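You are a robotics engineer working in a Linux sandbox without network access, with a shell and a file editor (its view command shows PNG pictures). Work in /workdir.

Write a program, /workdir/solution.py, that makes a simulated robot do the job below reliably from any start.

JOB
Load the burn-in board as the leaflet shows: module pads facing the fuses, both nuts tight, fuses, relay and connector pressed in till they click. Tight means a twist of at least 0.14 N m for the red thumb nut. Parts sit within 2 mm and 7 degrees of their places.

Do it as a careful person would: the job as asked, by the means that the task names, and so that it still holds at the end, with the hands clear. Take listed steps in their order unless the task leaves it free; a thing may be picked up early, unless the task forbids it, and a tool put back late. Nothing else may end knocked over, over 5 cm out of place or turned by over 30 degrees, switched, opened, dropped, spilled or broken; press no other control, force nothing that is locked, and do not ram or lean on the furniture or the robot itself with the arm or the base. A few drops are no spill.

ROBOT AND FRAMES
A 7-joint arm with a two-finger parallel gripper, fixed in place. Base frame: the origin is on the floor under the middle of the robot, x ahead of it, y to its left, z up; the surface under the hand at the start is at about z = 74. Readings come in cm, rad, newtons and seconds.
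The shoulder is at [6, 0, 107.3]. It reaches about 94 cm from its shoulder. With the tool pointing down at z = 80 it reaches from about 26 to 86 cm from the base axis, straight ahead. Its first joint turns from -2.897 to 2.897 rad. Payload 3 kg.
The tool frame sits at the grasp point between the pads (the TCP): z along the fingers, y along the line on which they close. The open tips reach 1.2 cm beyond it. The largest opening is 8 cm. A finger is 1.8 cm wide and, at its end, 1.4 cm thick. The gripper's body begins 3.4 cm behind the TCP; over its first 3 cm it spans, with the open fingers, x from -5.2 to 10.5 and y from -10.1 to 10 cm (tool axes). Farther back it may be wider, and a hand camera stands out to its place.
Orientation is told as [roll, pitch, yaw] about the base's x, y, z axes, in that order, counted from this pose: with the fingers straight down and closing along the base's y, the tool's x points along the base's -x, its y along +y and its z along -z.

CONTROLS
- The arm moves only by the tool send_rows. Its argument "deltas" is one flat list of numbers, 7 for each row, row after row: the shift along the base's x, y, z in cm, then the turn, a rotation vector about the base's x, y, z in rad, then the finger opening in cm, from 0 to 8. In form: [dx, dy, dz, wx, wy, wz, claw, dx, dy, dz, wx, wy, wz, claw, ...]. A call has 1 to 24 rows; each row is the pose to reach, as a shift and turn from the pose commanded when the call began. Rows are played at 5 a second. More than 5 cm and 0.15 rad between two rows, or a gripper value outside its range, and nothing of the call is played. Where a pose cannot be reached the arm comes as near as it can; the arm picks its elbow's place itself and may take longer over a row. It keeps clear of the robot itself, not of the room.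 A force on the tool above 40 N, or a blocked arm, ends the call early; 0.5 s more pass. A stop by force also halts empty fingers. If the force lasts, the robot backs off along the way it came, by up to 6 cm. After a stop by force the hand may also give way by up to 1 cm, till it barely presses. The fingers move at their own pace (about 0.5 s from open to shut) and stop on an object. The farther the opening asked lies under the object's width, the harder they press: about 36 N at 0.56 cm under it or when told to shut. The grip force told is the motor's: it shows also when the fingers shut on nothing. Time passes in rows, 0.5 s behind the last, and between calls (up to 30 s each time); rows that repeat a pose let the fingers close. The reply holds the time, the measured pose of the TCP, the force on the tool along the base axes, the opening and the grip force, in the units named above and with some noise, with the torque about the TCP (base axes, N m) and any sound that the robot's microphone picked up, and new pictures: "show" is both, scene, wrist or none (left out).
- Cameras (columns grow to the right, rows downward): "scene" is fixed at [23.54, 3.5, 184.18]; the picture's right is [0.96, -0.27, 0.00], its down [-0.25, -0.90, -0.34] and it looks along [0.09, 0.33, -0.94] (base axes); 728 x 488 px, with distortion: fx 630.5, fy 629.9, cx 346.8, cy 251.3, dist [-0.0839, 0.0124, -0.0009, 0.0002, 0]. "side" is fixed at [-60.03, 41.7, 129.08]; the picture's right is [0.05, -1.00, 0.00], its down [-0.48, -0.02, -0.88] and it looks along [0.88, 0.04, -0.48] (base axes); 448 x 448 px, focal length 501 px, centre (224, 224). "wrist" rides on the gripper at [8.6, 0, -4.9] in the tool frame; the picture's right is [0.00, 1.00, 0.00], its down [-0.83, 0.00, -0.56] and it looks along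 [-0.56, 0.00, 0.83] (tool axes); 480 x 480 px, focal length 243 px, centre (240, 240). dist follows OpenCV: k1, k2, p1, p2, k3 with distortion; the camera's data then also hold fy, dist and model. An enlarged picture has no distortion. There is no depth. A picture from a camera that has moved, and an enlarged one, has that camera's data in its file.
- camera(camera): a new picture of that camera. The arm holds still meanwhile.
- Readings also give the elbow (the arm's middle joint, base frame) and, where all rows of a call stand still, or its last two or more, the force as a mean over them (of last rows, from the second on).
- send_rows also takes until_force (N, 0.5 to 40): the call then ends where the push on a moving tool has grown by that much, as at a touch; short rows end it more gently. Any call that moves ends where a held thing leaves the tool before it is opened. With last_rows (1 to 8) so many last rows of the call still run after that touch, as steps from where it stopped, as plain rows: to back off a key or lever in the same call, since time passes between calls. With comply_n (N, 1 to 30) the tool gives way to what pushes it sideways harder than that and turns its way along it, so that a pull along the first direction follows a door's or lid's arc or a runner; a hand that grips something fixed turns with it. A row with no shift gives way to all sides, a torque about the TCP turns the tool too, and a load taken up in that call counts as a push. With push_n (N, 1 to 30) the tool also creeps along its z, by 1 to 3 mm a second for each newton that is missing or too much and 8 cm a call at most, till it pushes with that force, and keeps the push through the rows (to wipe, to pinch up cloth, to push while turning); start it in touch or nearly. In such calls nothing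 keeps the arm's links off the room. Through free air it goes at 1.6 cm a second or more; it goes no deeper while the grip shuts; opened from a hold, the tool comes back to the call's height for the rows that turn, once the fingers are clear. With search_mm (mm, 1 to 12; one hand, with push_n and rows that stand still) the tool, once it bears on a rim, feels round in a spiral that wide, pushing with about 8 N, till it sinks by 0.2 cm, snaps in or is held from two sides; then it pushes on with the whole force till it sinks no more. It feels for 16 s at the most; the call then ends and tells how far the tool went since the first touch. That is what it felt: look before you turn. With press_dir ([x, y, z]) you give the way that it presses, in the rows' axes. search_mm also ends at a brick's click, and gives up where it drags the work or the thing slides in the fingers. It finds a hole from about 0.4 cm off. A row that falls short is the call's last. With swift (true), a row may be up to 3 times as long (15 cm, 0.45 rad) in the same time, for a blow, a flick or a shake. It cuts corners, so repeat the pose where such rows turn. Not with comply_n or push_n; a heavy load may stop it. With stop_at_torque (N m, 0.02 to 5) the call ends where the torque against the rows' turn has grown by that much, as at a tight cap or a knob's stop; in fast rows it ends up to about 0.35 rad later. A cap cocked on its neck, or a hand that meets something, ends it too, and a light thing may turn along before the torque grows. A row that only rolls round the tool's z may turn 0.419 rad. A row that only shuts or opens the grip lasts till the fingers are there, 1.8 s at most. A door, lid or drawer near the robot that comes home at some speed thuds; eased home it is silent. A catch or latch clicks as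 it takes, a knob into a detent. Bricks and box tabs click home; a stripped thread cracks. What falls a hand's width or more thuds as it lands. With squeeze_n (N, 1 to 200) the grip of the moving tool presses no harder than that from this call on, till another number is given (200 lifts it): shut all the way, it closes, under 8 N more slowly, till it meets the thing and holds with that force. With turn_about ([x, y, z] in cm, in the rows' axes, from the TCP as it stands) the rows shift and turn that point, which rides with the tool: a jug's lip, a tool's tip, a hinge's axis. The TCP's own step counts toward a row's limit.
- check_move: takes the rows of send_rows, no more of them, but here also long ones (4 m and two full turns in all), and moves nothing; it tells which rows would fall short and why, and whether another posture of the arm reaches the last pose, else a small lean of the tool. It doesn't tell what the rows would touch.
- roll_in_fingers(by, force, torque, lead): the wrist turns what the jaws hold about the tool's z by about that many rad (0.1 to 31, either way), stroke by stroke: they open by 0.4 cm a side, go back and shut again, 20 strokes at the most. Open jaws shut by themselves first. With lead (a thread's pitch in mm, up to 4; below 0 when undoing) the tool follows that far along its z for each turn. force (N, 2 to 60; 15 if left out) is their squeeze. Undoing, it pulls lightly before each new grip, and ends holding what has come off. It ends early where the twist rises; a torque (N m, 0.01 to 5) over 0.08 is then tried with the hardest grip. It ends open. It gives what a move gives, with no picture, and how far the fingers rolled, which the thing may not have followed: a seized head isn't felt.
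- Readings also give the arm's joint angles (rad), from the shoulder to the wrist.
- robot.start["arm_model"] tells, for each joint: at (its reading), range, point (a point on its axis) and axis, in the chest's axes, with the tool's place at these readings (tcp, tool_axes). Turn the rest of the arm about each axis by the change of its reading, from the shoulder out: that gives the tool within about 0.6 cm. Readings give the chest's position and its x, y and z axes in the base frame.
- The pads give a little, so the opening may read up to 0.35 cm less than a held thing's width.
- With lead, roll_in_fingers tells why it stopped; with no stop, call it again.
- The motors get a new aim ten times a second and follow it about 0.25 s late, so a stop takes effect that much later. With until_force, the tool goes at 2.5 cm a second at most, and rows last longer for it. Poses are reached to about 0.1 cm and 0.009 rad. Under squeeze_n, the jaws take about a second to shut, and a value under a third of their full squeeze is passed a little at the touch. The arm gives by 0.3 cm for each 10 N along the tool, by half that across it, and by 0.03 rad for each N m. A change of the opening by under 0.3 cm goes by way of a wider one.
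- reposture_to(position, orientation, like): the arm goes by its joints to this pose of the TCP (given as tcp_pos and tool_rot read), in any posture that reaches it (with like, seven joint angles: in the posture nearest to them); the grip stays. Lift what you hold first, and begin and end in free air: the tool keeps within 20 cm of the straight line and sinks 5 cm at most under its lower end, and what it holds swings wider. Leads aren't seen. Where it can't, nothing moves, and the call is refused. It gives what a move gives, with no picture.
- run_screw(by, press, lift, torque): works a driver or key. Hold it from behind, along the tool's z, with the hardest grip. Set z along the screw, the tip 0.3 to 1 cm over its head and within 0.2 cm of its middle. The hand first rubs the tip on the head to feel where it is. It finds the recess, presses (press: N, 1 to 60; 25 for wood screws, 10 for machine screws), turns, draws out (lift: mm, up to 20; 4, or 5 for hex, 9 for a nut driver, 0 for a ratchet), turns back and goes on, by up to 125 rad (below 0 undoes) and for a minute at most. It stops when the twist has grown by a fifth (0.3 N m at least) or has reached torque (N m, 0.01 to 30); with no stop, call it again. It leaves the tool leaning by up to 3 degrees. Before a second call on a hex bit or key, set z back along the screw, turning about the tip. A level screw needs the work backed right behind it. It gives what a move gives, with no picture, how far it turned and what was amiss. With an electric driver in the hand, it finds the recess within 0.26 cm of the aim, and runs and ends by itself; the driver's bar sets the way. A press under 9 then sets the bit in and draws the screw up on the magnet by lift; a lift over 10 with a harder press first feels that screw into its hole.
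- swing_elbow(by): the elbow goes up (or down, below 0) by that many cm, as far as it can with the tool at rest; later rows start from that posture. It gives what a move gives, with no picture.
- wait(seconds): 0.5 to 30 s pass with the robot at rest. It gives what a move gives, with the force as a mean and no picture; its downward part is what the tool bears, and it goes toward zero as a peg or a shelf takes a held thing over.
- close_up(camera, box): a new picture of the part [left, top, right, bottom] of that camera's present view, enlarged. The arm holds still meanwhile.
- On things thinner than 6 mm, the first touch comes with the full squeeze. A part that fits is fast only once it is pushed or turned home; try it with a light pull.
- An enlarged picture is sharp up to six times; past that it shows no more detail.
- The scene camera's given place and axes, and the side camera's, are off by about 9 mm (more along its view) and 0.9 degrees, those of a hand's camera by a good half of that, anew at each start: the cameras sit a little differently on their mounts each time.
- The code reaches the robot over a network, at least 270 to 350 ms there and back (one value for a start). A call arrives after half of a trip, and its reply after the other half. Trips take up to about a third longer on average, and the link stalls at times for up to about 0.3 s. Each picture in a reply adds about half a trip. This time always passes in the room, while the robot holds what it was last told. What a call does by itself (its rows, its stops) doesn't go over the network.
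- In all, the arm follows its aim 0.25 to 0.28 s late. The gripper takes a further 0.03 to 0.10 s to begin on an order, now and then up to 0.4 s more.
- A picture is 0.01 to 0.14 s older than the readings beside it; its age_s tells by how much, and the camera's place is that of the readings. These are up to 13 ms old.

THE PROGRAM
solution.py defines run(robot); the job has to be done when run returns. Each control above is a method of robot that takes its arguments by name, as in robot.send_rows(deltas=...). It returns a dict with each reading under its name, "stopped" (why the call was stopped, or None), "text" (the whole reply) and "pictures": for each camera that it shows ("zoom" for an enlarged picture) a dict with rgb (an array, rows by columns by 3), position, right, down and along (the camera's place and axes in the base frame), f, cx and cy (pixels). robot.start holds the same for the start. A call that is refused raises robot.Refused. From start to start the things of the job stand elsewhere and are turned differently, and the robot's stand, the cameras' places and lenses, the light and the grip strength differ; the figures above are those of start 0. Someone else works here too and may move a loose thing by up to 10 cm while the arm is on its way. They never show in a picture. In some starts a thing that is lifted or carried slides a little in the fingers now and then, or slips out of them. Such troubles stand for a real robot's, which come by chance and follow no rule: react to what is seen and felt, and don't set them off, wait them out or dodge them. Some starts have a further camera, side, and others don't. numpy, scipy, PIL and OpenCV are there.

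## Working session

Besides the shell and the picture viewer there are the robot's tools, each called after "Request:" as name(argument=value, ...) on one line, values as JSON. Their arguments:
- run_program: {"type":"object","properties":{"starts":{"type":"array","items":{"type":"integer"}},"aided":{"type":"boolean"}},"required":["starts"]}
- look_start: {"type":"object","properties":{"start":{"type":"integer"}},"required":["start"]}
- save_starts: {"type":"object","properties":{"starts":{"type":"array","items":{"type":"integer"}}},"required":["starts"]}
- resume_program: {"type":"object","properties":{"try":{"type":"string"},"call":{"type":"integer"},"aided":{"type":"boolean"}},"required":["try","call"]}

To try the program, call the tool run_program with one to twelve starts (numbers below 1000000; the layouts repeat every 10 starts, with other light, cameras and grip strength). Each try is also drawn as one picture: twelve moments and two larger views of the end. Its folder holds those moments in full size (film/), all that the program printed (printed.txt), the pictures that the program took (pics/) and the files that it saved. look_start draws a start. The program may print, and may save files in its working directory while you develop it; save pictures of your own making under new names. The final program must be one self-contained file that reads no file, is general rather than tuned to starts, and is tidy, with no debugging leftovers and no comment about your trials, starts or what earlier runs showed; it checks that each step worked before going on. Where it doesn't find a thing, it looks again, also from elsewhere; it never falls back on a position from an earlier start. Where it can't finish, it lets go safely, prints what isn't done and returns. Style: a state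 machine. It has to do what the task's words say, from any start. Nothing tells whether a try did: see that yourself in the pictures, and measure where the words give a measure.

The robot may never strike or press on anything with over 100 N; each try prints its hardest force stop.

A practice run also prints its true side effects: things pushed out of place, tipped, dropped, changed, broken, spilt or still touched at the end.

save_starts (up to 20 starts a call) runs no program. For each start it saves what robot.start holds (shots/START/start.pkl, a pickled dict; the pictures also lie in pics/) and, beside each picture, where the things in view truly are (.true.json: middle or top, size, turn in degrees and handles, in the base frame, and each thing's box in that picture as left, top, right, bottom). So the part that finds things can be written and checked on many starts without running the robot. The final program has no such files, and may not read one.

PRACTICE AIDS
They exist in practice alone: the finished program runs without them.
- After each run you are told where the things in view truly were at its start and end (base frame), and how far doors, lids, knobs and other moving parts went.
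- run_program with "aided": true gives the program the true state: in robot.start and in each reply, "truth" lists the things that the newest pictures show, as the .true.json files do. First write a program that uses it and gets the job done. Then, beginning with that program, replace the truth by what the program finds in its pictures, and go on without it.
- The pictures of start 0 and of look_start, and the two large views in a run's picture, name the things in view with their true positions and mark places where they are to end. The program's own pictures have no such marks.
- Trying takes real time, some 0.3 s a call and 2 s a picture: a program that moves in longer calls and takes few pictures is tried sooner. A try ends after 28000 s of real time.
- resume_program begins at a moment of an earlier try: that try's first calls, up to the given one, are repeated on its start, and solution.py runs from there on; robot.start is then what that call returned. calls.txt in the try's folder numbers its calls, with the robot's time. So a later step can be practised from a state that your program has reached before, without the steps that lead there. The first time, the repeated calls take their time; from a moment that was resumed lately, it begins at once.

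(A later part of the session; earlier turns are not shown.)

```bash
cd /workdir; cat src/10_geometry* src/20_models*
```

```text
"""Load the burn-in board: modules, hoods, plate, nuts, fuses, relay and connector.

Lengths are in cm, angles in rad, forces in N.  The hand camera is calibrated on the board and
the fingers; every part is then found by fitting a small solid model to close-ups, checked in the
hand, set in by feel and checked in its place.  The job runs as a state machine (class Job).
"""
from collections import namedtuple
from contextlib import suppress
from functools import lru_cache

import cv2
import numpy as np
from scipy.optimize import least_squares
from scipy.spatial.transform import Rotation

# ------------------------------------------------------------------------------------ geometry

EX, EY, EZ = np.eye(3)
DEG = np.pi / 180


def turn(vector):
    """The rotation matrix of a rotation vector."""
    return cv2.Rodrigues(np.asarray(vector, float))[0]


def turn_vector(rot):
    return Rotation.from_matrix(rot).as_rotvec()


def unit(vector):
    return vector / np.maximum(np.linalg.norm(vector, axis=-1, keepdims=True), 1e-9)


def angle_between(a, b):
    return float(np.arccos(np.clip(unit(a) @ unit(b), -1, 1)))


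def align(a, b):
    """The smallest rotation that takes direction a to direction b."""
    return turn(unit(np.cross(a, b)) * angle_between(a, b))


def heading(vector):
    return float(np.arctan2(vector[1], vector[0]))


def tilt(rot):
    """How far a frame's z leans from straight up."""
    return angle_between(rot[:, 2], EZ)


def ramp(value, zero, one):
    return np.clip((value - zero) / (one - zero), 0, 1)


class Pose:
    """A rigid transform; `pose @ x` takes another pose, a point or rows of points."""

    def __init__(self, pos=(0, 0, 0), rot=None):
        self.pos = np.array(pos, float)
        self.rot = np.eye(3) if rot is None else np.array(rot, float)

    def __matmul__(self, other):
        if isinstance(other, Pose):
            return Pose(self.pos + self.rot @ other.pos, self.rot @ other.rot)
        return np.asarray(other, float) @ self.rot.T + self.pos

    @property
    def inv(self):
        return Pose(-self.pos @ self.rot, self.rot.T)

    def shifted(self, shift):
        return Pose(self.pos + shift, self.rot)

    def raised(self, height):
        return self.shifted(EZ * height)

    def nudged(self, step):
        """Shifted by step[:3] and turned about its own origin by step[3:], in the outer axes."""
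        return Pose(self.pos + step[:3], turn(step[3:6]) @ self.rot)

    def swung(self, rot, point):
        """Turned by rot about a point."""
        return Pose(point + rot @ (self.pos - point), rot @ self.rot)

    def step_to(self, other):
        return np.r_[other.pos - self.pos, turn_vector(other.rot @ self.rot.T)]


def flat_pose(x, y, z, yaw=0.0):
    return Pose((x, y, z), turn(EZ * yaw))


Piece = namedtuple("Piece", "colour x y half_x half_y low high round")


def box(colour, x, y, size_x, size_y, low, high):
    return Piece(colour, x, y, size_x / 2, size_y / 2, low, high, False)


def rod(colour, x, y, diameter, low, high):
    return Piece(colour, x, y, diameter / 2, diameter / 2, low, high, True)


class Shape:
    """A rigid thing made of upright boxes and rods, each of one colour."""

    SIDES = 32

    def __init__(self, *pieces):
        self.pieces = pieces
        self.colours = sorted({piece.colour for piece in pieces} - {""})
        self.round = all(piece.round and piece.x == piece.y == 0 for piece in pieces)
        self.corners, self.planes, edges, faces = [], [], [], []
        for piece in pieces:
            ring = self._ring(piece)
            low = np.c_[ring, np.full(len(ring), piece.low)]
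            high = np.c_[ring, np.full(len(ring), piece.high)]
            next_low, next_high = np.roll(low, -1, 0), np.roll(high, -1, 0)
            side = unit(np.cross(next_low - low, EZ))
            up = np.tile(EZ, (len(ring), 1))
            edges += [np.stack(ends, 1) for ends in ((low, next_low), (high, next_high), (low, high))]
            faces += [np.stack(pair, 1) for pair in ((side, -up), (side, up), (side, np.roll(side, 1, 0)))]
            self.corners.append(np.r_[low, high])
            self.planes.append((np.r_[side, [EZ, -EZ]], np.r_[(side * low).sum(1), piece.high, -piece.low]))
        self.edges, self.faces = np.concatenate(edges), np.concatenate(faces)
        self.points = np.concatenate(self.corners)
        self.splits = np.cumsum([len(corners) for corners in self.corners])[:-1]
        self.middle = (self.points.min(0) + self.points.max(0)) / 2
        self.radius = np.linalg.norm(self.points - self.middle, axis=1).max()
        self.centres = np.array([corners.mean(0) for corners in self.corners])
        self.radii = np.array([np.linalg.norm(corners[0] - corners.mean(0)) for corners in self.corners])

    def _ring(self, piece):
        if piece.round:
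            around = np.arange(self.SIDES) * 2 * np.pi / self.SIDES
            ring = np.c_[np.cos(around), np.sin(around)]
        else:
            ring = np.array([(1, -1), (1, 1), (-1, 1), (-1, -1)])
        return ring * (piece.half_x, piece.half_y) + (piece.x, piece.y)

    def contour(self, eye, spacing):
        """Evenly spaced (edge, fraction) samples of the pieces' outlines as seen from eye."""
        facing = np.einsum("efk,ek->ef", self.faces, eye - self.edges[:, 0]) > 0
        edges = np.flatnonzero(facing[:, 0] != facing[:, 1])
        lengths = np.linalg.norm(self.edges[edges, 1] - self.edges[edges, 0], axis=1)
        ends = np.cumsum(lengths)
        along = np.arange(spacing / 2, ends[-1], spacing)
        which = np.searchsorted(ends, along)
        return edges[which], 1 - (ends[which] - along) / lengths[which]

    def on_edges(self, edges, fractions):
        start, end = self.edges[edges, 0], self.edges[edges, 1]
        return start + (end - start) * fractions[:, None]

    def entry(self, index, origins, rays):
        """How far along each ray a piece begins; infinite where the ray misses it."""
        normals, offsets = self.planes[index]
        slope = rays @ normals.T
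        slope[np.abs(slope) < 1e-9] = 1e-9
        crossing = (offsets - origins @ normals.T) / slope
        enter = np.where(slope < 0, crossing, 0).max(-1)
        return np.where(enter < np.where(slope > 0, crossing, np.inf).min(-1), enter, np.inf)

    def cast(self, eye, rays):
        """For each ray the distance to the first piece that it meets, and that piece's colour."""
        nearest = np.full(len(rays), np.inf)
        colours = np.full(len(rays), "", object)
        offsets = self.centres - eye
        passing = (offsets ** 2).sum(1) - np.maximum(rays @ offsets.T, 0).max(0, initial=0) ** 2
        for index in np.flatnonzero(passing < self.radii ** 2):
            enter = self.entry(index, eye, rays)
            first = enter < nearest
            nearest[first], colours[first] = enter[first], self.pieces[index].colour
        return nearest, colours

    def surface(self, spacing):
        """Points all over the pieces' surfaces."""
        found = []
        for piece, centre in zip(self.pieces, self.centres):
            half = np.array([piece.half_x, piece.half_y, (piece.high - piece.low) / 2])
            steps = [np.linspace(-1, 1, int(np.ceil(2 * size / spacing)) + 1) for size in half]
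            grid = np.stack(np.meshgrid(*steps), -1).reshape(-1, 3)
            grid = grid[np.abs(grid).max(1) == 1]
            if piece.round:
                grid[:, :2] = unit(grid[:, :2]) * np.abs(grid[:, :2]).max(1, keepdims=True)
            found.append(centre + grid * half)
        return np.concatenate(found)

    def distance(self, points):
        """How far the points, in the shape's own frame, lie outside it (below 0 inside)."""
        nearest = np.full(len(points), np.inf)
        for piece in self.pieces:
            dx, dy = np.abs(points[:, 0] - piece.x), np.abs(points[:, 1] - piece.y)
            dz = np.maximum(piece.low - points[:, 2], points[:, 2] - piece.high)
            if piece.round:
                gaps = np.c_[np.hypot(dx, dy) - piece.half_x, dz]
            else:
                gaps = np.c_[dx - piece.half_x, dy - piece.half_y, dz]
            outside = np.linalg.norm(np.maximum(gaps, 0), axis=1)
            nearest = np.minimum(nearest, outside + np.minimum(gaps.max(1), 0))
        return nearest


# -------------------------------------------------------------------------------------- models
# The board's frame lies in the middle of its top: x to the right, y away from the fuses.
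# A part's frame lies in the middle of its foot, turned as the leaflet shows it on the board.

TABLE_GUESS = 74.0
BOARD_HEIGHT = 1.42
TABLE_FRONT = -22.5  # the y beyond which the table has ended
SOCKETS = [(x, y) for y in (5.4, 0.2) for x in (-6.6, -0.4, 5.8)]
STUD_ROW = 2.8
STUDS = [(-10.8, STUD_ROW), (10.8, STUD_ROW)]
FUSE_HOLDERS = {"purple": -9.8, "orange": -5.8, "red": -1.8}
RELAY_HOLDER, LOOP_HOLDER, HOLDER_ROW = 3.6, 9.2, -5.6
PLATE_FOOT, PLATE_TOP, STUD_TOP = 3.77, 4.27, 5.48
LENS = 0.35  # how far a module's lens sits off its middle
TIP, PAD = 1.2, 1.8  # from the TCP to the finger tips, and the side of a finger's square pad

BOARD = Shape(
    box("", 0, 0, 26.8, 17.2, -BOARD_HEIGHT, -0.25),
    box("green", 0, 0, 26.18, 16.57, -0.25, 0),
    *[box("cream", x, y, 4.1, 2.92, 0, 0.69) for x, y in SOCKETS],
    *[box("black", x, HOLDER_ROW, 2.2, 0.88, 0, 0.87) for x in FUSE_HOLDERS.values()],
    box("black", RELAY_HOLDER, HOLDER_ROW, 2.65, 2.06, 0, 0.8),
    box("green", LOOP_HOLDER, HOLDER_ROW, 3.0, 1.28, 0, 0.9),
    *[rod("", x, y, 1.1, 0, 0.5) for x, y in STUDS],
    *[rod("", x, y, 0.6, 0.5, STUD_TOP) for x, y in STUDS])


def frame(colour, x, y, size_x, size_y, wall, low, high):
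    """Four walls round a rectangle of the given outer size."""
    return [*(box(colour, x + side * (size_x - wall) / 2, y, wall, size_y, low, high) for side in (-1, 1)),
            *(box(colour, x, y + side * (size_y - wall) / 2, size_x, wall, low, high) for side in (-1, 1))]


def tray(size_x, *fittings):
    return Shape(box("", 0, 0, size_x, 26, 0, 0.5), *frame("", 0, 0, size_x, 26, 0.4, 0.5, 1.0), LABEL, *fittings)


LABEL = box("yellow", 0, -11.9, 6.2, 1.0, 0.5, 0.51)
LEFT_TRAY = tray(
    19.6,
    *[wall for x in (-5.8, 0, 5.8) for y in (4.0, 9.2) for wall in frame("black", x, y, 4, 2.8, 0.18, 0.5, 0.78)],
    *[rod("black", x, y, 0.96, 0.5, 1.0) for x in (-5.8, 0, 5.8) for y in (-2.2, -7.6)])
RIGHT_TRAY = tray(
    26.2,
    *[box("black", x, -2.2, 2.14, 0.82, 0.5, 1.33) for x in (-9.2, -4.2, 0.8)],
    box("black", 7.2, -2.2, 2.5, 1.9, 0.5, 1.37), box("black", 7.2, -8, 3.1, 1.4, 0.5, 1.38),
    *[rod("black", x, -8, 0.48, 0.5, 1.0) for x in (-8, -1.6)],
    *[box("black", x, 7.7, 0.78, 6.55, 0.5, 1.4) for x in (-7, 7)])
LEAFLET = Shape(box("cream", 0, 15, 42, 30, -0.3, 0))
LEAFLET_FOOT = Shape(box("cream", 0, 1.5, 42, 3, -0.3, 0))

# What stands round the board, the piece of it to look for, and about where to begin looking.
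FIXTURES = [(LEFT_TRAY, LEFT_TRAY, Pose((-25.5, -1.5, -BOARD_HEIGHT))),
            (RIGHT_TRAY, RIGHT_TRAY, Pose((29, -1.5, -BOARD_HEIGHT))),
            (LEAFLET, LEAFLET_FOOT, Pose((2, 17, 0.55 - BOARD_HEIGHT), turn(EX * 60.3 * DEG)))]


class Hold:
    """A block of a part that the pads can bear on, closing along one of its axes, at some cost.

    With `axes` of its own it is a mere strip: down the side of a cylinder, or from corner to corner.
    `give` is how far the fingers may close beyond its width, `lift` how far over its centre the pads go.
    """

    def __init__(self, axis, centre, size, cost=0.0, axes=None, give=0.45, lift=0.0):
        self.strip = axes is not None
        axes = axes.T if self.strip else np.eye(3)
        self.axis, self.across, self.centre, self.width = axes[axis], axes[axis - 1], centre, size[axis]
        self.cost, self.give, self.aim = cost, give, centre + EZ * lift
        steps = [[0] if index == axis else np.linspace(-0.46, 0.46, 12) for index in range(3)]
        self.face = centre + np.stack(np.meshgrid(*steps), -1).reshape(-1, 3) * size @ axes
        self.area = np.prod(size) / self.width

    def cover(self, tool):
        """The share of its face that lies between the pads, for a tool pose in the part's frame."""
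        local = tool.inv @ self.face
        return np.mean((np.abs(local[:, 0]) < PAD / 2) & (np.abs(local[:, 2] - TIP + PAD / 2) < PAD / 2))


class Kind:
    """A kind of part: how it looks, how it can lie and how it can be held.

    `cues` are the colours that give it away, `downs` its directions that can point down when it
    rests (the usual one first), `symmetry` how often in a turn it looks the same, `max_lean` the
    most that the hand may lean when it sets the part in, `contrast` how well it usually stands out,
    `clearance` the room to leave under the finger tips, `sway` how far it may lean when it is let go.
    `spare_holds` serve only to bring it to a better place.
    """

    def __init__(self, name, count, shape, cues, downs, holds, symmetry,
                 max_lean=20, contrast=0.8, clearance=0.2, sway=20, spare_holds=()):
        self.name, self.count, self.shape, self.cues = name, count, shape, cues
        self.holds, self.spare_holds = tuple(holds), tuple(spare_holds)
        self.max_lean, self.contrast, self.clearance, self.sway = max_lean * DEG, contrast, clearance, sway * DEG
        self.round = shape.round
        self.spins = [Pose(rot=turn(EZ * 2 * np.pi * step / symmetry)) for step in range(symmetry)]
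        flip = Pose(2 * shape.middle, turn(EX * np.pi))
        self.symmetries = self.spins + [spin @ flip for spin in self.spins if self.round]
        self.points = shape.surface(0.5)
        self.rests = [align(np.array(down, float), -EZ) if down[2] < 1 else flip.rot for down in downs]

    def resting(self, rot, point):
        """The pose, turned as rot, that rests on a point with its middle over it."""
        middle = rot @ self.shape.middle
        return Pose(point - np.r_[middle[:2], (self.shape.points @ rot[2]).min()], rot)

    def swayed(self, pose, rot):
        """A resting pose tipped over by a rotation, so that it still touches the same surface."""
        return self.resting(rot @ pose.rot, np.r_[(pose @ self.shape.middle)[:2], (pose @ self.shape.points)[:, 2].min()])

    def yaws(self, rest, step):
        """The yaws that make a difference to the part in a rest."""
        upright = abs(rest[2, 2]) > 0.99
        span = 2 * np.pi / len(self.spins) if upright else np.pi if self.round else 2 * np.pi
        return [0.0] if upright and self.round else np.arange(0, span - 0.01, step)

    def squared(self, pose, along):
        """A round part's pose spun so that its x is level, and `along` if the part stands on end."""
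        if not self.round:
            return pose
        axis = pose.rot[:, 2] * np.copysign(1, pose.rot[2, 2])
        level = unit(np.cross(EZ, axis) if axis[2] < 0.98 else along - axis * (axis @ along))
        rot = np.c_[level, np.cross(axis, level), axis]
        return Pose(pose @ self.shape.middle - rot @ self.shape.middle, rot)

    def rough_holds(self, pose):
        """Level holds from corner to corner: good enough to lift the part out of a tight spot."""
        holds, points = [], self.shape.surface(0.15)
        for yaw in np.arange(0, 180, 15) * DEG:
            axes = pose.rot.T @ turn(EZ * yaw)
            local = points @ axes
            ends = [local[side * local[:, 0] > (side * local[:, 0]).max() - 0.1] for side in (-1, 1)]
            size = np.abs(ends[1].mean(0) - ends[0].mean(0))
            if size[1:].max() < 1.1:
                size = np.array([np.ptp(local[:, 0]), size[1] + 0.1, size[2] + min(np.ptp(end[:, 2]) for end in ends) + 0.05])
                centre = axes @ (ends[0].mean(0) + ends[1].mean(0)) / 2
                holds.append(Hold(0, centre, size, 2 + size[1], axes, give=size[0] / 2))
        return tuple(holds)

    def difference(self, a, b):
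        """How far two poses lie apart, in cm and rad, for all that can be seen of the part."""
        shift = np.linalg.norm(a @ self.shape.middle - b @ self.shape.middle)
        if self.round:
            return shift, float(np.arccos(min(abs(a.rot[:, 2] @ b.rot[:, 2]), 1)))
        return shift, min(np.linalg.norm((a @ same).step_to(b)[3:]) for same in self.symmetries)


def block(low, high, size_x, size_y, cost_x=0.0, cost_y=0.0):
    """The holds across a block; a cost of None leaves one out."""
    centre, size = EZ * (low + high) / 2, np.array([size_x, size_y, high - low])
    return [Hold(axis, centre, size, cost) for axis, cost in enumerate((cost_x, cost_y)) if cost is not None]


def barrel(low, high, diameter, x=0.0, step=30, **options):
    """The holds across a cylinder."""
    centre, size = np.array([x, 0, (low + high) / 2]), np.array([diameter, 0.5, high - low])
    return [Hold(0, centre, size, axes=turn(EZ * yaw), **options) for yaw in np.arange(0, 180, step) * DEG]


ANY_FACE = [-EZ, EY, EX, EZ]


def fuse(colour):
    shape = Shape(box("metal", 0, 0, 1.43, 0.2, 0, 0.64), box(colour, 0, 0, 1.89, 0.46, 0.64, 1.88))
    lengthwise = Hold(2, EZ * 0.94, np.array([1.43, 0.4, 1.88]), 2.0)
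    return Kind(f"{colour} fuse", 1, shape, [colour], [EY, EX, EZ], [*block(0.64, 1.88, 1.89, 0.46), lengthwise], 2,
                contrast=0.6, clearance=0.06, sway=35)


MODULE = Kind("module", 6, Shape(
    box("dark green", 0, 0, 3.39, 2.17, 0, 0.29), box("white", 0, 0, 3.26, 2.03, 0.29, 1.15),
    box("dark green", -1.055, -0.49, 0.97, 0.83, 1.15, 1.19), box("dark", 1.43, 0.29, 0.35, 0.78, 1.15, 1.29),
    rod("dark", LENS, 0, 1.6, 1.15, 1.43), rod("metal", LENS, 0, 1.6, 1.43, 1.65),
    rod("dark", LENS, 0, 1.48, 1.65, 1.71), rod("dark", LENS, 0, 1.0, 1.71, 2.61)),
    ["dark", "dark green"], [-EZ, (0, 1, 0.08), (0, -1, 0.08), (1, 0, 0.08), (-1, 0, 0.08), (-0.7, 0, 0.7), (0.88, 0, 0.48)],
    block(0.29, 1.15, 3.26, 2.03, cost_x=0.6), 1, max_lean=30, contrast=0.3, clearance=0.15,
    spare_holds=barrel(1.75, 2.6, 1.0, LENS, 15, cost=3.0, lift=0.85))
HOOD = Kind("hood", 6, Shape(rod("black", 0, 0, 1.5, 0, 1.78)),
            ["black"], [-EZ, EY], barrel(0, 1.78, 1.5), 12, contrast=0.72)
PLATE = Kind("plate", 1, Shape(
    box("blue", 0, 0, 24, 7.8, 0, 0.5), box("black", 0, 0, 8.9, 1.28, 0.5, 2.15),
    *[rod("black", x, y, 0.76, 0.49, 0.501) for x in (-6.2, 0, 6.2) for y in (-2.6, 2.6)],
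    *[rod("black", x, 0, 0.68, 0.49, 0.501) for x in (-10.8, 10.8)]),
    ["blue"], [-EZ], block(1.5, 2.15, 8.9, 1.28, cost_x=None), 2, contrast=0.6)
NUT = Kind("nut", 2, Shape(rod("red", 0, 0, 2.21, 0.075, 1.35), rod("red", 0, 0, 2.06, 0, 1.425),
                           rod("metal", 0, 0, 0.67, -0.001, 1.426)),
           ["red"], [-EZ, EY], barrel(0, 1.4, 2.2), 12)
FUSES = {colour: fuse(colour) for colour in FUSE_HOLDERS}
RELAY = Kind("relay", 1, Shape(box("black", 0, 0, 1.55, 1.05, 0, 0.73), box("yellow", 0, 0, 2.54, 1.92, 0.73, 3.19)),
             ["yellow"], ANY_FACE, block(0.73, 3.19, 2.54, 1.92), 2, sway=6)
CONNECTOR = Kind("connector", 1, Shape(box("green", 0, 0, 2.36, 0.63, 0, 0.85),
                                       box("green", 0, 0, 2.96, 1.33, 0.85, 2.6),
                                       *[rod("metal", x, 0, 0.32, 2.6, 2.601) for x in (-1, -0.5, 0, 0.5, 1)]),
                 ["green"], ANY_FACE, block(0.85, 2.6, 2.96, 1.33), 2, sway=3)
KINDS = [PLATE, MODULE, HOOD, NUT, *FUSES.values(), RELAY, CONNECTOR]
COVERED_BOARD = Shape(*BOARD.pieces, *[
    piece._replace(y=piece.y + STUD_ROW, low=piece.low + PLATE_FOOT, high=piece.high + PLATE_FOOT)
    for piece in PLATE.shape.pieces])


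# A place on the board: the part's pose there, how far above that it meets the mouth, from which
# height on it has surely gone in, and whether it has to be pressed home.
Slot = namedtuple("Slot", "name kind pose depth entered clicks", defaults=[False])
# A turn of a nut up to a torque.  The plate rocks on the hoods, so the nuts are drawn up in turns.
Twist = namedtuple("Twist", "name nut torque")
TIGHT = 0.22  # N m, with a margin over the 0.14 that the job asks for
STEPS = [
    *[Slot(f"module {number}", MODULE, Pose((x, y, 0.28)), 0.41, 0.2) for number, (x, y) in enumerate(SOCKETS, 1)],
    *[Slot(f"hood {number}", HOOD, Pose((x + LENS, y, 1.99)), 0.9, 0.3) for number, (x, y) in enumerate(SOCKETS, 1)],
    Slot("plate", PLATE, Pose((0, STUD_ROW, PLATE_FOOT)), STUD_TOP - PLATE_FOOT, 0.4),
    Slot("nut 1", NUT, Pose((*STUDS[0], PLATE_TOP)), STUD_TOP - PLATE_TOP, 0.9), Twist("running nut 1 down", "nut 1", 0),
    Slot("nut 2", NUT, Pose((*STUDS[1], PLATE_TOP)), STUD_TOP - PLATE_TOP, 0.9), Twist("running nut 2 down", "nut 2", 0.1),
    Twist("tightening nut 1", "nut 1", TIGHT), Twist("tightening nut 2", "nut 2", TIGHT),
    *[Slot(f"{colour} fuse", FUSES[colour], Pose((x, HOLDER_ROW, 0.23)), 0.64, 0.45, True)
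      for colour, x in FUSE_HOLDERS.items()],
    Slot("relay", RELAY, Pose((RELAY_HOLDER, HOLDER_ROW, 0.07)), 0.73, 0.56, True),
    Slot("connector", CONNECTOR, Pose((LOOP_HOLDER, HOLDER_ROW, 0.05)), 0.85, 0.66, True)]


# A fuse that lies flat is pinched by its top end and swung upright round the plate's front edge.
# Its pivot, the tool's pose in its frame, and the pivot's way as (y, z) from the lower rim of that edge.
PIVOT = np.array([0, 0, 1.44])
PINCH = Pose((0, 1.03, 1.9), np.c_[EZ, -EX, -EY])
PLATE_EDGE = np.array([-3.15, -1.1, PLATE_FOOT])
SWING = [(-2.2, 1.0), (-2.2, -0.4), (-1.05, -0.4), (-0.95, 0.3), (-0.65, 1.15), (0.1, 1.65), (-1.0, 1.7)]
SWING_SLIP = np.array([0.35, 0, 0.25])  # about how far the pivot slides between the pads meanwhile


def fingers(width):
    """The two fingers, in the tool's frame, at a given opening."""
    return Shape(*[piece for side in (-1, 1) for piece in (
        box("", 0, side * (width / 2 + 0.7), PAD, 1.4, TIP - PAD, TIP),
        box("", 0, side * (width / 2 + 1.4), 2.0, 1.2, -1.6, -0.6),
        box("", 0, side * (width / 2 + 2.0), 2.2, 1.5, -3.4, -1.6))])
```

```bash
cd /workdir; cat src/30_vision*
```

```text
# -------------------------------------------------------------------------------------- vision

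# Hue, its half width (both in degrees) and the least saturation of each paint.
PAINTS = {"red": (2, 15, 0.4), "orange": (27, 12, 0.4), "yellow": (50, 13, 0.42), "green": (132, 32, 0.26),
          "blue": (219, 18, 0.38), "purple": (278, 28, 0.26)}
ALIKE = {"black": ("dark", "dark green"), "dark": ("black", "dark green"), "dark green": ("green", "black", "dark"),
         "white": ("metal",), "metal": ("white",)}


class Colours:
    """Tells how well pixels match a named colour, from 0 to 1."""

    def __init__(self, rgb):
        red, green, blue = np.moveaxis(np.asarray(rgb, np.float32), -1, 0)
        self.value = np.maximum(np.maximum(red, green), blue)
        self.warmth = red - (green + blue) / 2
        self.chroma, self.hue = cv2.cartToPolar(self.warmth, (green - blue) * np.float32(0.866), angleInDegrees=True)
        self.saturation = self.chroma / (self.value + 10)

    def like(self, colour):
        if colour in PAINTS:
            hue, width, least = PAINTS[colour]
            off = np.abs(np.abs(self.hue - (hue + 180) % 360) - 180)
            return ramp(off, width + 3, width - 3) * ramp(self.saturation, least - 0.07, least + 0.07)
        if colour == "black":
            return ramp(self.value, 112, 48) * ramp(self.chroma, 30, 18)
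        if colour == "dark":
            return ramp(self.value, 125, 70) * ramp(self.chroma, 30, 18)
        if colour == "dark green":
            return np.maximum(self.like("green"), ramp(self.value, 85, 55) * ramp(self.chroma, 30, 18))
        if colour in ("white", "metal"):
            return ramp(self.value, 70, 200) * ramp(self.saturation, 0.3, 0.2) * ramp(self.warmth, -14, -2)
        if colour == "cream":
            return ramp(self.value, 70, 130) * ramp(self.warmth, -5, 12)
        return np.zeros(self.value.shape, np.float32)


class View:
    """A picture and the camera that took it; `mount` corrects the place that was told."""

    def __init__(self, picture, mount=None, gain=1.0):
        axes = np.array([picture["right"], picture["down"], picture["along"]]).T
        self.told = Pose(picture["position"], Rotation.from_matrix(axes).as_matrix())
        self.pose = self.told @ (mount or Pose())
        self.focal = np.array([picture["f"], picture.get("fy", picture["f"])])
        self.centre = np.array([picture["cx"], picture["cy"]]) - 0.5
        self.bend = np.array(picture.get("dist", (0, 0)))[:2]
        self.rgb = (picture["rgb"] * gain).astype(np.float32)
        self.size = np.array(self.rgb.shape[1::-1])
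        self.wide = self.focal[0] < 0.6 * self.size[0]
        self.tool, self.blockers = None, []

    def project(self, points, pose=None):
        local = (pose or self.pose).inv @ points
        flat = local[..., :2] / np.maximum(local[..., 2:], 1e-3)
        if self.bend.any():
            square = np.minimum((flat ** 2).sum(-1, keepdims=True), 1.0)
            flat = flat * (1 + self.bend[0] * square + self.bend[1] * square ** 2)
        return flat * self.focal + self.centre

    def rays(self, pixels):
        flat = (np.atleast_2d(pixels) - self.centre) / self.focal
        return unit(np.c_[flat, np.ones(len(flat))] @ self.pose.rot.T)

    def at_height(self, pixel, z):
        ray = self.rays(pixel)[0]
        return self.pose.pos + ray * (z - self.pose.pos[2]) / min(ray[2], -1e-3)

    def scale(self, point):
        """Pixels per cm at a point."""
        return self.focal[0] / max((self.pose.inv @ point)[2], 1.0)

    def shows(self, pixels, margin=0):
        return ((pixels >= margin) & (pixels <= self.size - 1 - margin)).all(-1)

    def sample(self, pixels):
        return cv2.remap(self.rgb, pixels.astype(np.float32), None, cv2.INTER_LINEAR,
                         borderMode=cv2.BORDER_REPLICATE)

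    def cast(self, things, pixels):
        """The distance and colour of what each pixel should show of the (shape, pose) things."""
        rays = self.rays(pixels)
        nearest, colours = np.full(len(rays), np.inf), np.full(len(rays), "", object)
        for shape, pose in things:
            distance, colour = shape.cast(pose.inv @ self.pose.pos, rays @ pose.rot)
            first = distance < nearest
            nearest[first], colours[first] = distance[first], colour[first]
        return nearest, colours


Outline = namedtuple("Outline", "edges fractions points normals offsets weights expected")


def find_outline(view, shape, pose, reach, others=()):
    """Pair points on the shape's visible outline with the colour edges within reach (cm) of them."""
    scale = view.scale(pose @ shape.middle)
    spacing = max(4 / scale, shape.radius / 40)
    edges, fractions = shape.contour(pose.inv @ view.pose.pos, spacing)
    points = shape.on_edges(edges, fractions)
    pixels = view.project(pose @ points)
    seen = view.shows(pixels, 6)
    edges, fractions, points, pixels = edges[seen], fractions[seen], points[seen], pixels[seen]
    tangents = unit(view.project(pose @ shape.on_edges(edges, fractions + 0.01)) - pixels)
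    normals = np.c_[-tangents[:, 1], tangents[:, 0]]

    distance = np.linalg.norm(pose @ points - view.pose.pos, axis=1)
    blockers = [*others, *view.blockers]
    things = [(shape, pose), *blockers]
    near_a, side_a = view.cast(things, pixels - 1.5 * normals)
    near_b, side_b = view.cast(things, pixels + 1.5 * normals)
    seen = (side_a != side_b) & (np.maximum(near_a, near_b) > distance - 0.15)
    for side in (-4, 0, 4):
        seen &= view.cast(blockers, pixels + side * normals)[0] > distance - 0.05
    edges, fractions, points, pixels, normals, side_a, side_b = (
        values[seen] for values in (edges, fractions, points, pixels, normals, side_a, side_b))
    if not seen.any():
        return Outline(edges, fractions, points, normals, np.zeros(0), np.zeros(0), 0)

    span, depth = int(np.ceil(max(reach * scale, 2))), 3
    steps = np.arange(-span - depth, span + depth + 1)
    profile = view.sample(pixels[:, None] + steps[:, None] * normals[:, None])
    colours = Colours(profile)
    match = np.zeros(profile.shape[:2], np.float32)
    for colour in {*side_a, *side_b}:
        sign = (side_a == colour).astype(np.float32) - (side_b == colour)
        match += sign[:, None] * colours.like(colour)
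    drop = cv2.filter2D(match, -1, np.float32([[1] * depth + [0] + [-1] * depth]) / depth)
    slope = np.linalg.norm(np.gradient(profile, axis=1), axis=2)
    shiny = (side_a == "metal") | (side_b == "metal")
    drop[shiny] = np.maximum(drop[shiny], np.minimum(slope[shiny] / 40, 0.5))
    merit = np.minimum(drop, 1) * np.minimum(slope / 25, 1) ** 0.5 * (1 - 0.3 * (steps / (span + depth)) ** 2)
    best = merit[:, depth:-depth].argmax(1) + depth
    rows = np.arange(len(best))
    window = best[:, None] + np.arange(-2, 3)
    mass = slope[rows[:, None], window] ** 2 + 1e-6
    shift = (mass * steps[window]).sum(1) / mass.sum(1)
    offsets = (pixels * normals).sum(1) + shift
    weights = ramp(merit[rows, best], 0.08, 0.4)
    return Outline(edges, fractions, points, normals, offsets, weights, len(points))


def misfit(view, outline, pose, camera=None):
    """The signed distances, in cm at the thing, between a posed outline and its edges."""
    pixels = view.project(pose @ outline.points, camera)
    return ((pixels * outline.normals).sum(1) - outline.offsets) / view.scale(pose.pos)


def solve(residuals, weights, softness, home, springs):
    """A few robust Gauss-Newton steps on unknowns that start at zero and are drawn to `home` by springs."""
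    x = np.zeros(len(home))
    for _ in range(3):
        now = residuals(x)
        slopes = np.array([residuals(x + step) - now for step in np.eye(len(x)) * 1e-4]).T / 1e-4
        weighted = slopes.T * (weights / (1 + (now / softness) ** 2))
        x = x - np.linalg.solve(weighted @ slopes + np.diag(springs + 1e-2), weighted @ now + springs * (x - home))
    return x


FREE = np.eye(6)
LEVEL = FREE[[0, 1, 2, 5]]
SLIDING = FREE[[0, 1, 5]]
ROCKING = FREE[[0, 1, 3, 4, 5]]
OUTLINE_ERROR = 0.008  # how well a whole outline is placed, in the mean


def fit(views, shape, pose, freedom=FREE, reaches=(0.3, 0.2, 0.12, 0.07, 0.05), others=(), spread=np.inf):
    """Refine a pose along the given freedoms; also gives the share of the outline that agrees.

    `spread` tells how far off the pose is likely to be along each; it settles what the views leave open.
    """
    share, home = 0.0, np.zeros(len(freedom))
    springs = (OUTLINE_ERROR / (home + spread)) ** 2
    for reach in reaches:
        outlines = [find_outline(view, shape, pose, reach, others) for view in views]
        weights = np.concatenate([outline.weights for outline in outlines])
        if weights.sum() < 8:
            return pose, 0.0

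        spin = np.r_[0, 0, 0, pose.rot[:, 2]] * shape.round
        moves = freedom - np.outer(freedom @ spin, spin)

        def residuals(x, start=pose, moves=moves, outlines=outlines):
            moved = start.nudged(x @ moves)
            return np.concatenate([misfit(view, line, moved) for view, line in zip(views, outlines)])

        x = solve(residuals, weights, reach / 3, home, springs * weights.sum())
        slack = max(0.035, 1.2 / min(view.scale(pose.pos) for view in views))
        share = float(np.mean((np.abs(residuals(x)) < slack) & (weights > 0.2)))
        pose, home = pose.nudged(x @ moves), home - x
    return pose, share


def fit_from_many(views, shape, starts, others):
    """The best free (pose, share) from some starts; while that is poor, the better fits are jolted and tried again."""
    def refined(start):
        return fit(views, shape, start, FREE, (0.6, 0.4, 0.25, 0.15, 0.1), others)

    def share(result):
        return result[1]

    fits = sorted(map(refined, starts), key=share, reverse=True)
    for number, jolt in enumerate(np.random.default_rng(0).normal(size=(24, 6))):
        if fits[0][1] > 0.65:
            break
        rank = number % min(3, len(fits))
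        pose = fits[rank][0]
        pose = pose.swung(turn(jolt[3:] * 0.4 / shape.radius), pose @ shape.middle).shifted(jolt[:3] * 0.25)
        fits[rank] = max(fits[rank], refined(pose), key=share)
        fits.sort(key=share, reverse=True)
    return fits[0]


class Plan:
    """A picture redrawn as seen from above on a level plane, `half` cm to each side of a point.

    The colours that the `known` things account for are left out of its maps; without `labels`,
    those of the trays' labels are kept, since a part may stand on one.
    """

    def __init__(self, view, middle, half, density, known=(), labels=True):
        self.eye, self.middle, self.density = view.pose.pos, np.asarray(middle, float), density
        self.radius = int(half * density)
        steps = np.arange(-self.radius, self.radius + 1) / density
        self.points = self.middle + np.stack([*np.meshgrid(steps, steps), np.zeros((len(steps),) * 2)], -1)
        pixels = view.project(self.points)
        self.seen = view.shows(pixels)
        self.colours = Colours(view.sample(pixels))
        self.taken = [(None if shape is LEAFLET else piece.colour, hull) for shape, pose in known
                      if np.linalg.norm((pose @ shape.middle - self.middle)[:2]) < 1.5 * half + shape.radius + 4
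                      for piece, hull in zip(shape.pieces, self.hulls(shape, pose, self.radius))
                      if labels or piece is not LABEL]
        self.taken += [(None, hull) for thing in view.blockers for hull in self.hulls(*thing, self.radius)]

    def map(self, colour):
        taken = np.zeros(self.seen.shape, np.uint8)
        for own, hull in self.taken:
            if own in (None, colour, *ALIKE.get(colour, ())):
                cv2.fillConvexPoly(taken, hull, 1, shift=3)
        taken = cv2.dilate(taken, np.ones((2 * round(0.12 * self.density) + 1,) * 2, np.uint8))
        return self.colours.like(colour) * (self.seen & (taken == 0))

    def hulls(self, shape, pose, radius):
        """The outlines of a thing's pieces, in eighths of a cell, where the middle is at `radius`."""
        rays = pose @ shape.points - self.eye
        flat = self.eye + rays * (self.middle[2] - self.eye[2]) / np.minimum(rays[:, 2:], -1e-2)
        cells = np.round(((flat - self.middle)[:, :2] * self.density + radius) * 8).astype(np.int32)
        return [cv2.convexHull(corners) for corners in np.split(cells, shape.splits)]

    def paint(self, shape, pose, radius):
        """The colour numbers (from 1) that a thing shows within `radius` cells of the middle."""
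        labels = np.zeros((2 * radius + 1,) * 2, np.uint8)
        from_below = (pose.inv @ self.eye)[2] < shape.middle[2]
        hulls = list(zip(shape.pieces, self.hulls(shape, pose, radius)))
        for piece, hull in sorted(hulls, key=lambda item: item[0].low, reverse=bool(from_below)):
            cv2.fillConvexPoly(labels, hull, shape.colours.index(piece.colour) + 1 if piece.colour else 0, shift=3)
        return labels


def search(view, shape, guesses, slack, known=()):
    """Slide each guessed pose by up to `slack` cm till its colours match; (score, pose), best first."""
    middle = guesses[0] @ shape.middle
    density = float(np.clip(24 / shape.radius, 3, 14))
    slant = np.linalg.norm(middle - view.pose.pos) / (view.pose.pos[2] - middle[2])
    radius = int((shape.radius * np.clip(slant, 1, 2) * 1.1 + 0.4) * density)
    plan = Plan(view, middle, radius / density + slack, density, known, labels=False)
    size, shifts = cv2.getOptimalDFTSize(2 * plan.radius + 1), 2 * (plan.radius - radius) + 1

    def spectrum(image):
        return cv2.dft(cv2.copyMakeBorder(image.astype(np.float32), 0, size - len(image), 0, size - len(image), 0))

    maps = [spectrum(plan.map(colour)) for colour in shape.colours]
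    margin = np.ones((2 * max(2, round(0.22 * density)) + 1,) * 2, np.uint8)
    found = []
    for guess in guesses:
        labels = plan.paint(shape, guess, radius)
        total, weights = np.zeros((size, size), np.float32), 1e-6
        for number, seen in enumerate(maps, 1):
            inside = (labels == number).astype(np.uint8)
            count = cv2.countNonZero(inside)
            if count >= 8:
                around = cv2.dilate(inside, margin) - inside
                template = (inside / count - around / max(cv2.countNonZero(around), 1)) * count ** 0.5
                total += cv2.mulSpectrums(seen, spectrum(template), 0, conjB=True)
                weights += count ** 0.5
        scores = cv2.idft(total, flags=cv2.DFT_REAL_OUTPUT | cv2.DFT_SCALE)[:shifts, :shifts] / weights
        _, score, _, cell = cv2.minMaxLoc(scores)
        found.append((score, guess.shifted(np.r_[(np.array(cell) + radius - plan.radius) / density, 0])))
    return sorted(found, key=lambda item: -item[0])


Patch = namedtuple("Patch", "middle area size yaw")


def blobs(plan, colour):
    """The patches of a colour, largest first."""
    mask = (cv2.GaussianBlur(plan.map(colour), None, 0.15 * plan.density) > 0.4).astype(np.uint8)
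    thin = 2 * round(0.2 * plan.density) + 1
    mask = cv2.morphologyEx(mask, cv2.MORPH_OPEN, cv2.getStructuringElement(cv2.MORPH_ELLIPSE, (thin, thin)))
    patches = []
    for contour in cv2.findContours(mask, cv2.RETR_EXTERNAL, cv2.CHAIN_APPROX_SIMPLE)[0]:
        middle, size, angle = cv2.minAreaRect(contour)
        patches.append(Patch(plan.middle + np.r_[(np.array(middle) - plan.radius) / plan.density, 0],
                             cv2.contourArea(contour) / plan.density ** 2, np.array(size) / plan.density, angle * DEG))
    return sorted(patches, key=lambda patch: -patch.area)


def spot_board(view):
    """The best (score, pose) for the board in a wide picture."""
    below = np.r_[np.clip(view.at_height(view.centre, TABLE_GUESS)[:2], -60, 60), TABLE_GUESS + BOARD_HEIGHT]
    best = (0.0, None)
    for patch in [patch for patch in blobs(Plan(view, below, 90, 3), "green") if 60 < patch.area < 700][:2]:
        guesses = [flat_pose(*patch.middle, yaw) for yaw in np.arange(0, 360, 5) * DEG]
        best = max(best, search(view, BOARD, guesses, 6)[0], key=lambda item: item[0])
    return best


def calibrate(views, board):
    """The hand camera's mounting error and the board's pose, from several views of the board."""
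    outlines, used = [], []
    for view in views:
        guesses = [board.nudged(np.r_[0, 0, 0, 0, 0, yaw]) for yaw in np.arange(-4, 5, 2) * DEG]
        pose, _ = fit([view], BOARD, search(view, BOARD, guesses, 2.5)[0][1], LEVEL, (0.6, 0.4, 0.25))
        pose, share = fit([view], BOARD, pose, FREE, (0.25, 0.15, 0.1))
        if share > 0.5:
            outlines.append(find_outline(view, BOARD, pose, 0.1))
            used.append(view)
    if len(used) < len(views) - 1:
        return None

    def residuals(x):
        pose = board.nudged(x[6:] @ LEVEL)
        misfits = [misfit(view, line, pose, view.told @ Pose().nudged(x[:6])) * line.weights
                   for view, line in zip(used, outlines)]
        return np.concatenate([*misfits, [0.5 * (pose.pos[2] - BOARD_HEIGHT - TABLE_GUESS)]])

    result = least_squares(residuals, np.zeros(10), loss="soft_l1", f_scale=0.03)
    if np.median(np.abs(result.fun)) > 0.04:
        return None
    return Pose().nudged(result.x[:6]), board.nudged(result.x[6:] @ LEVEL)
```

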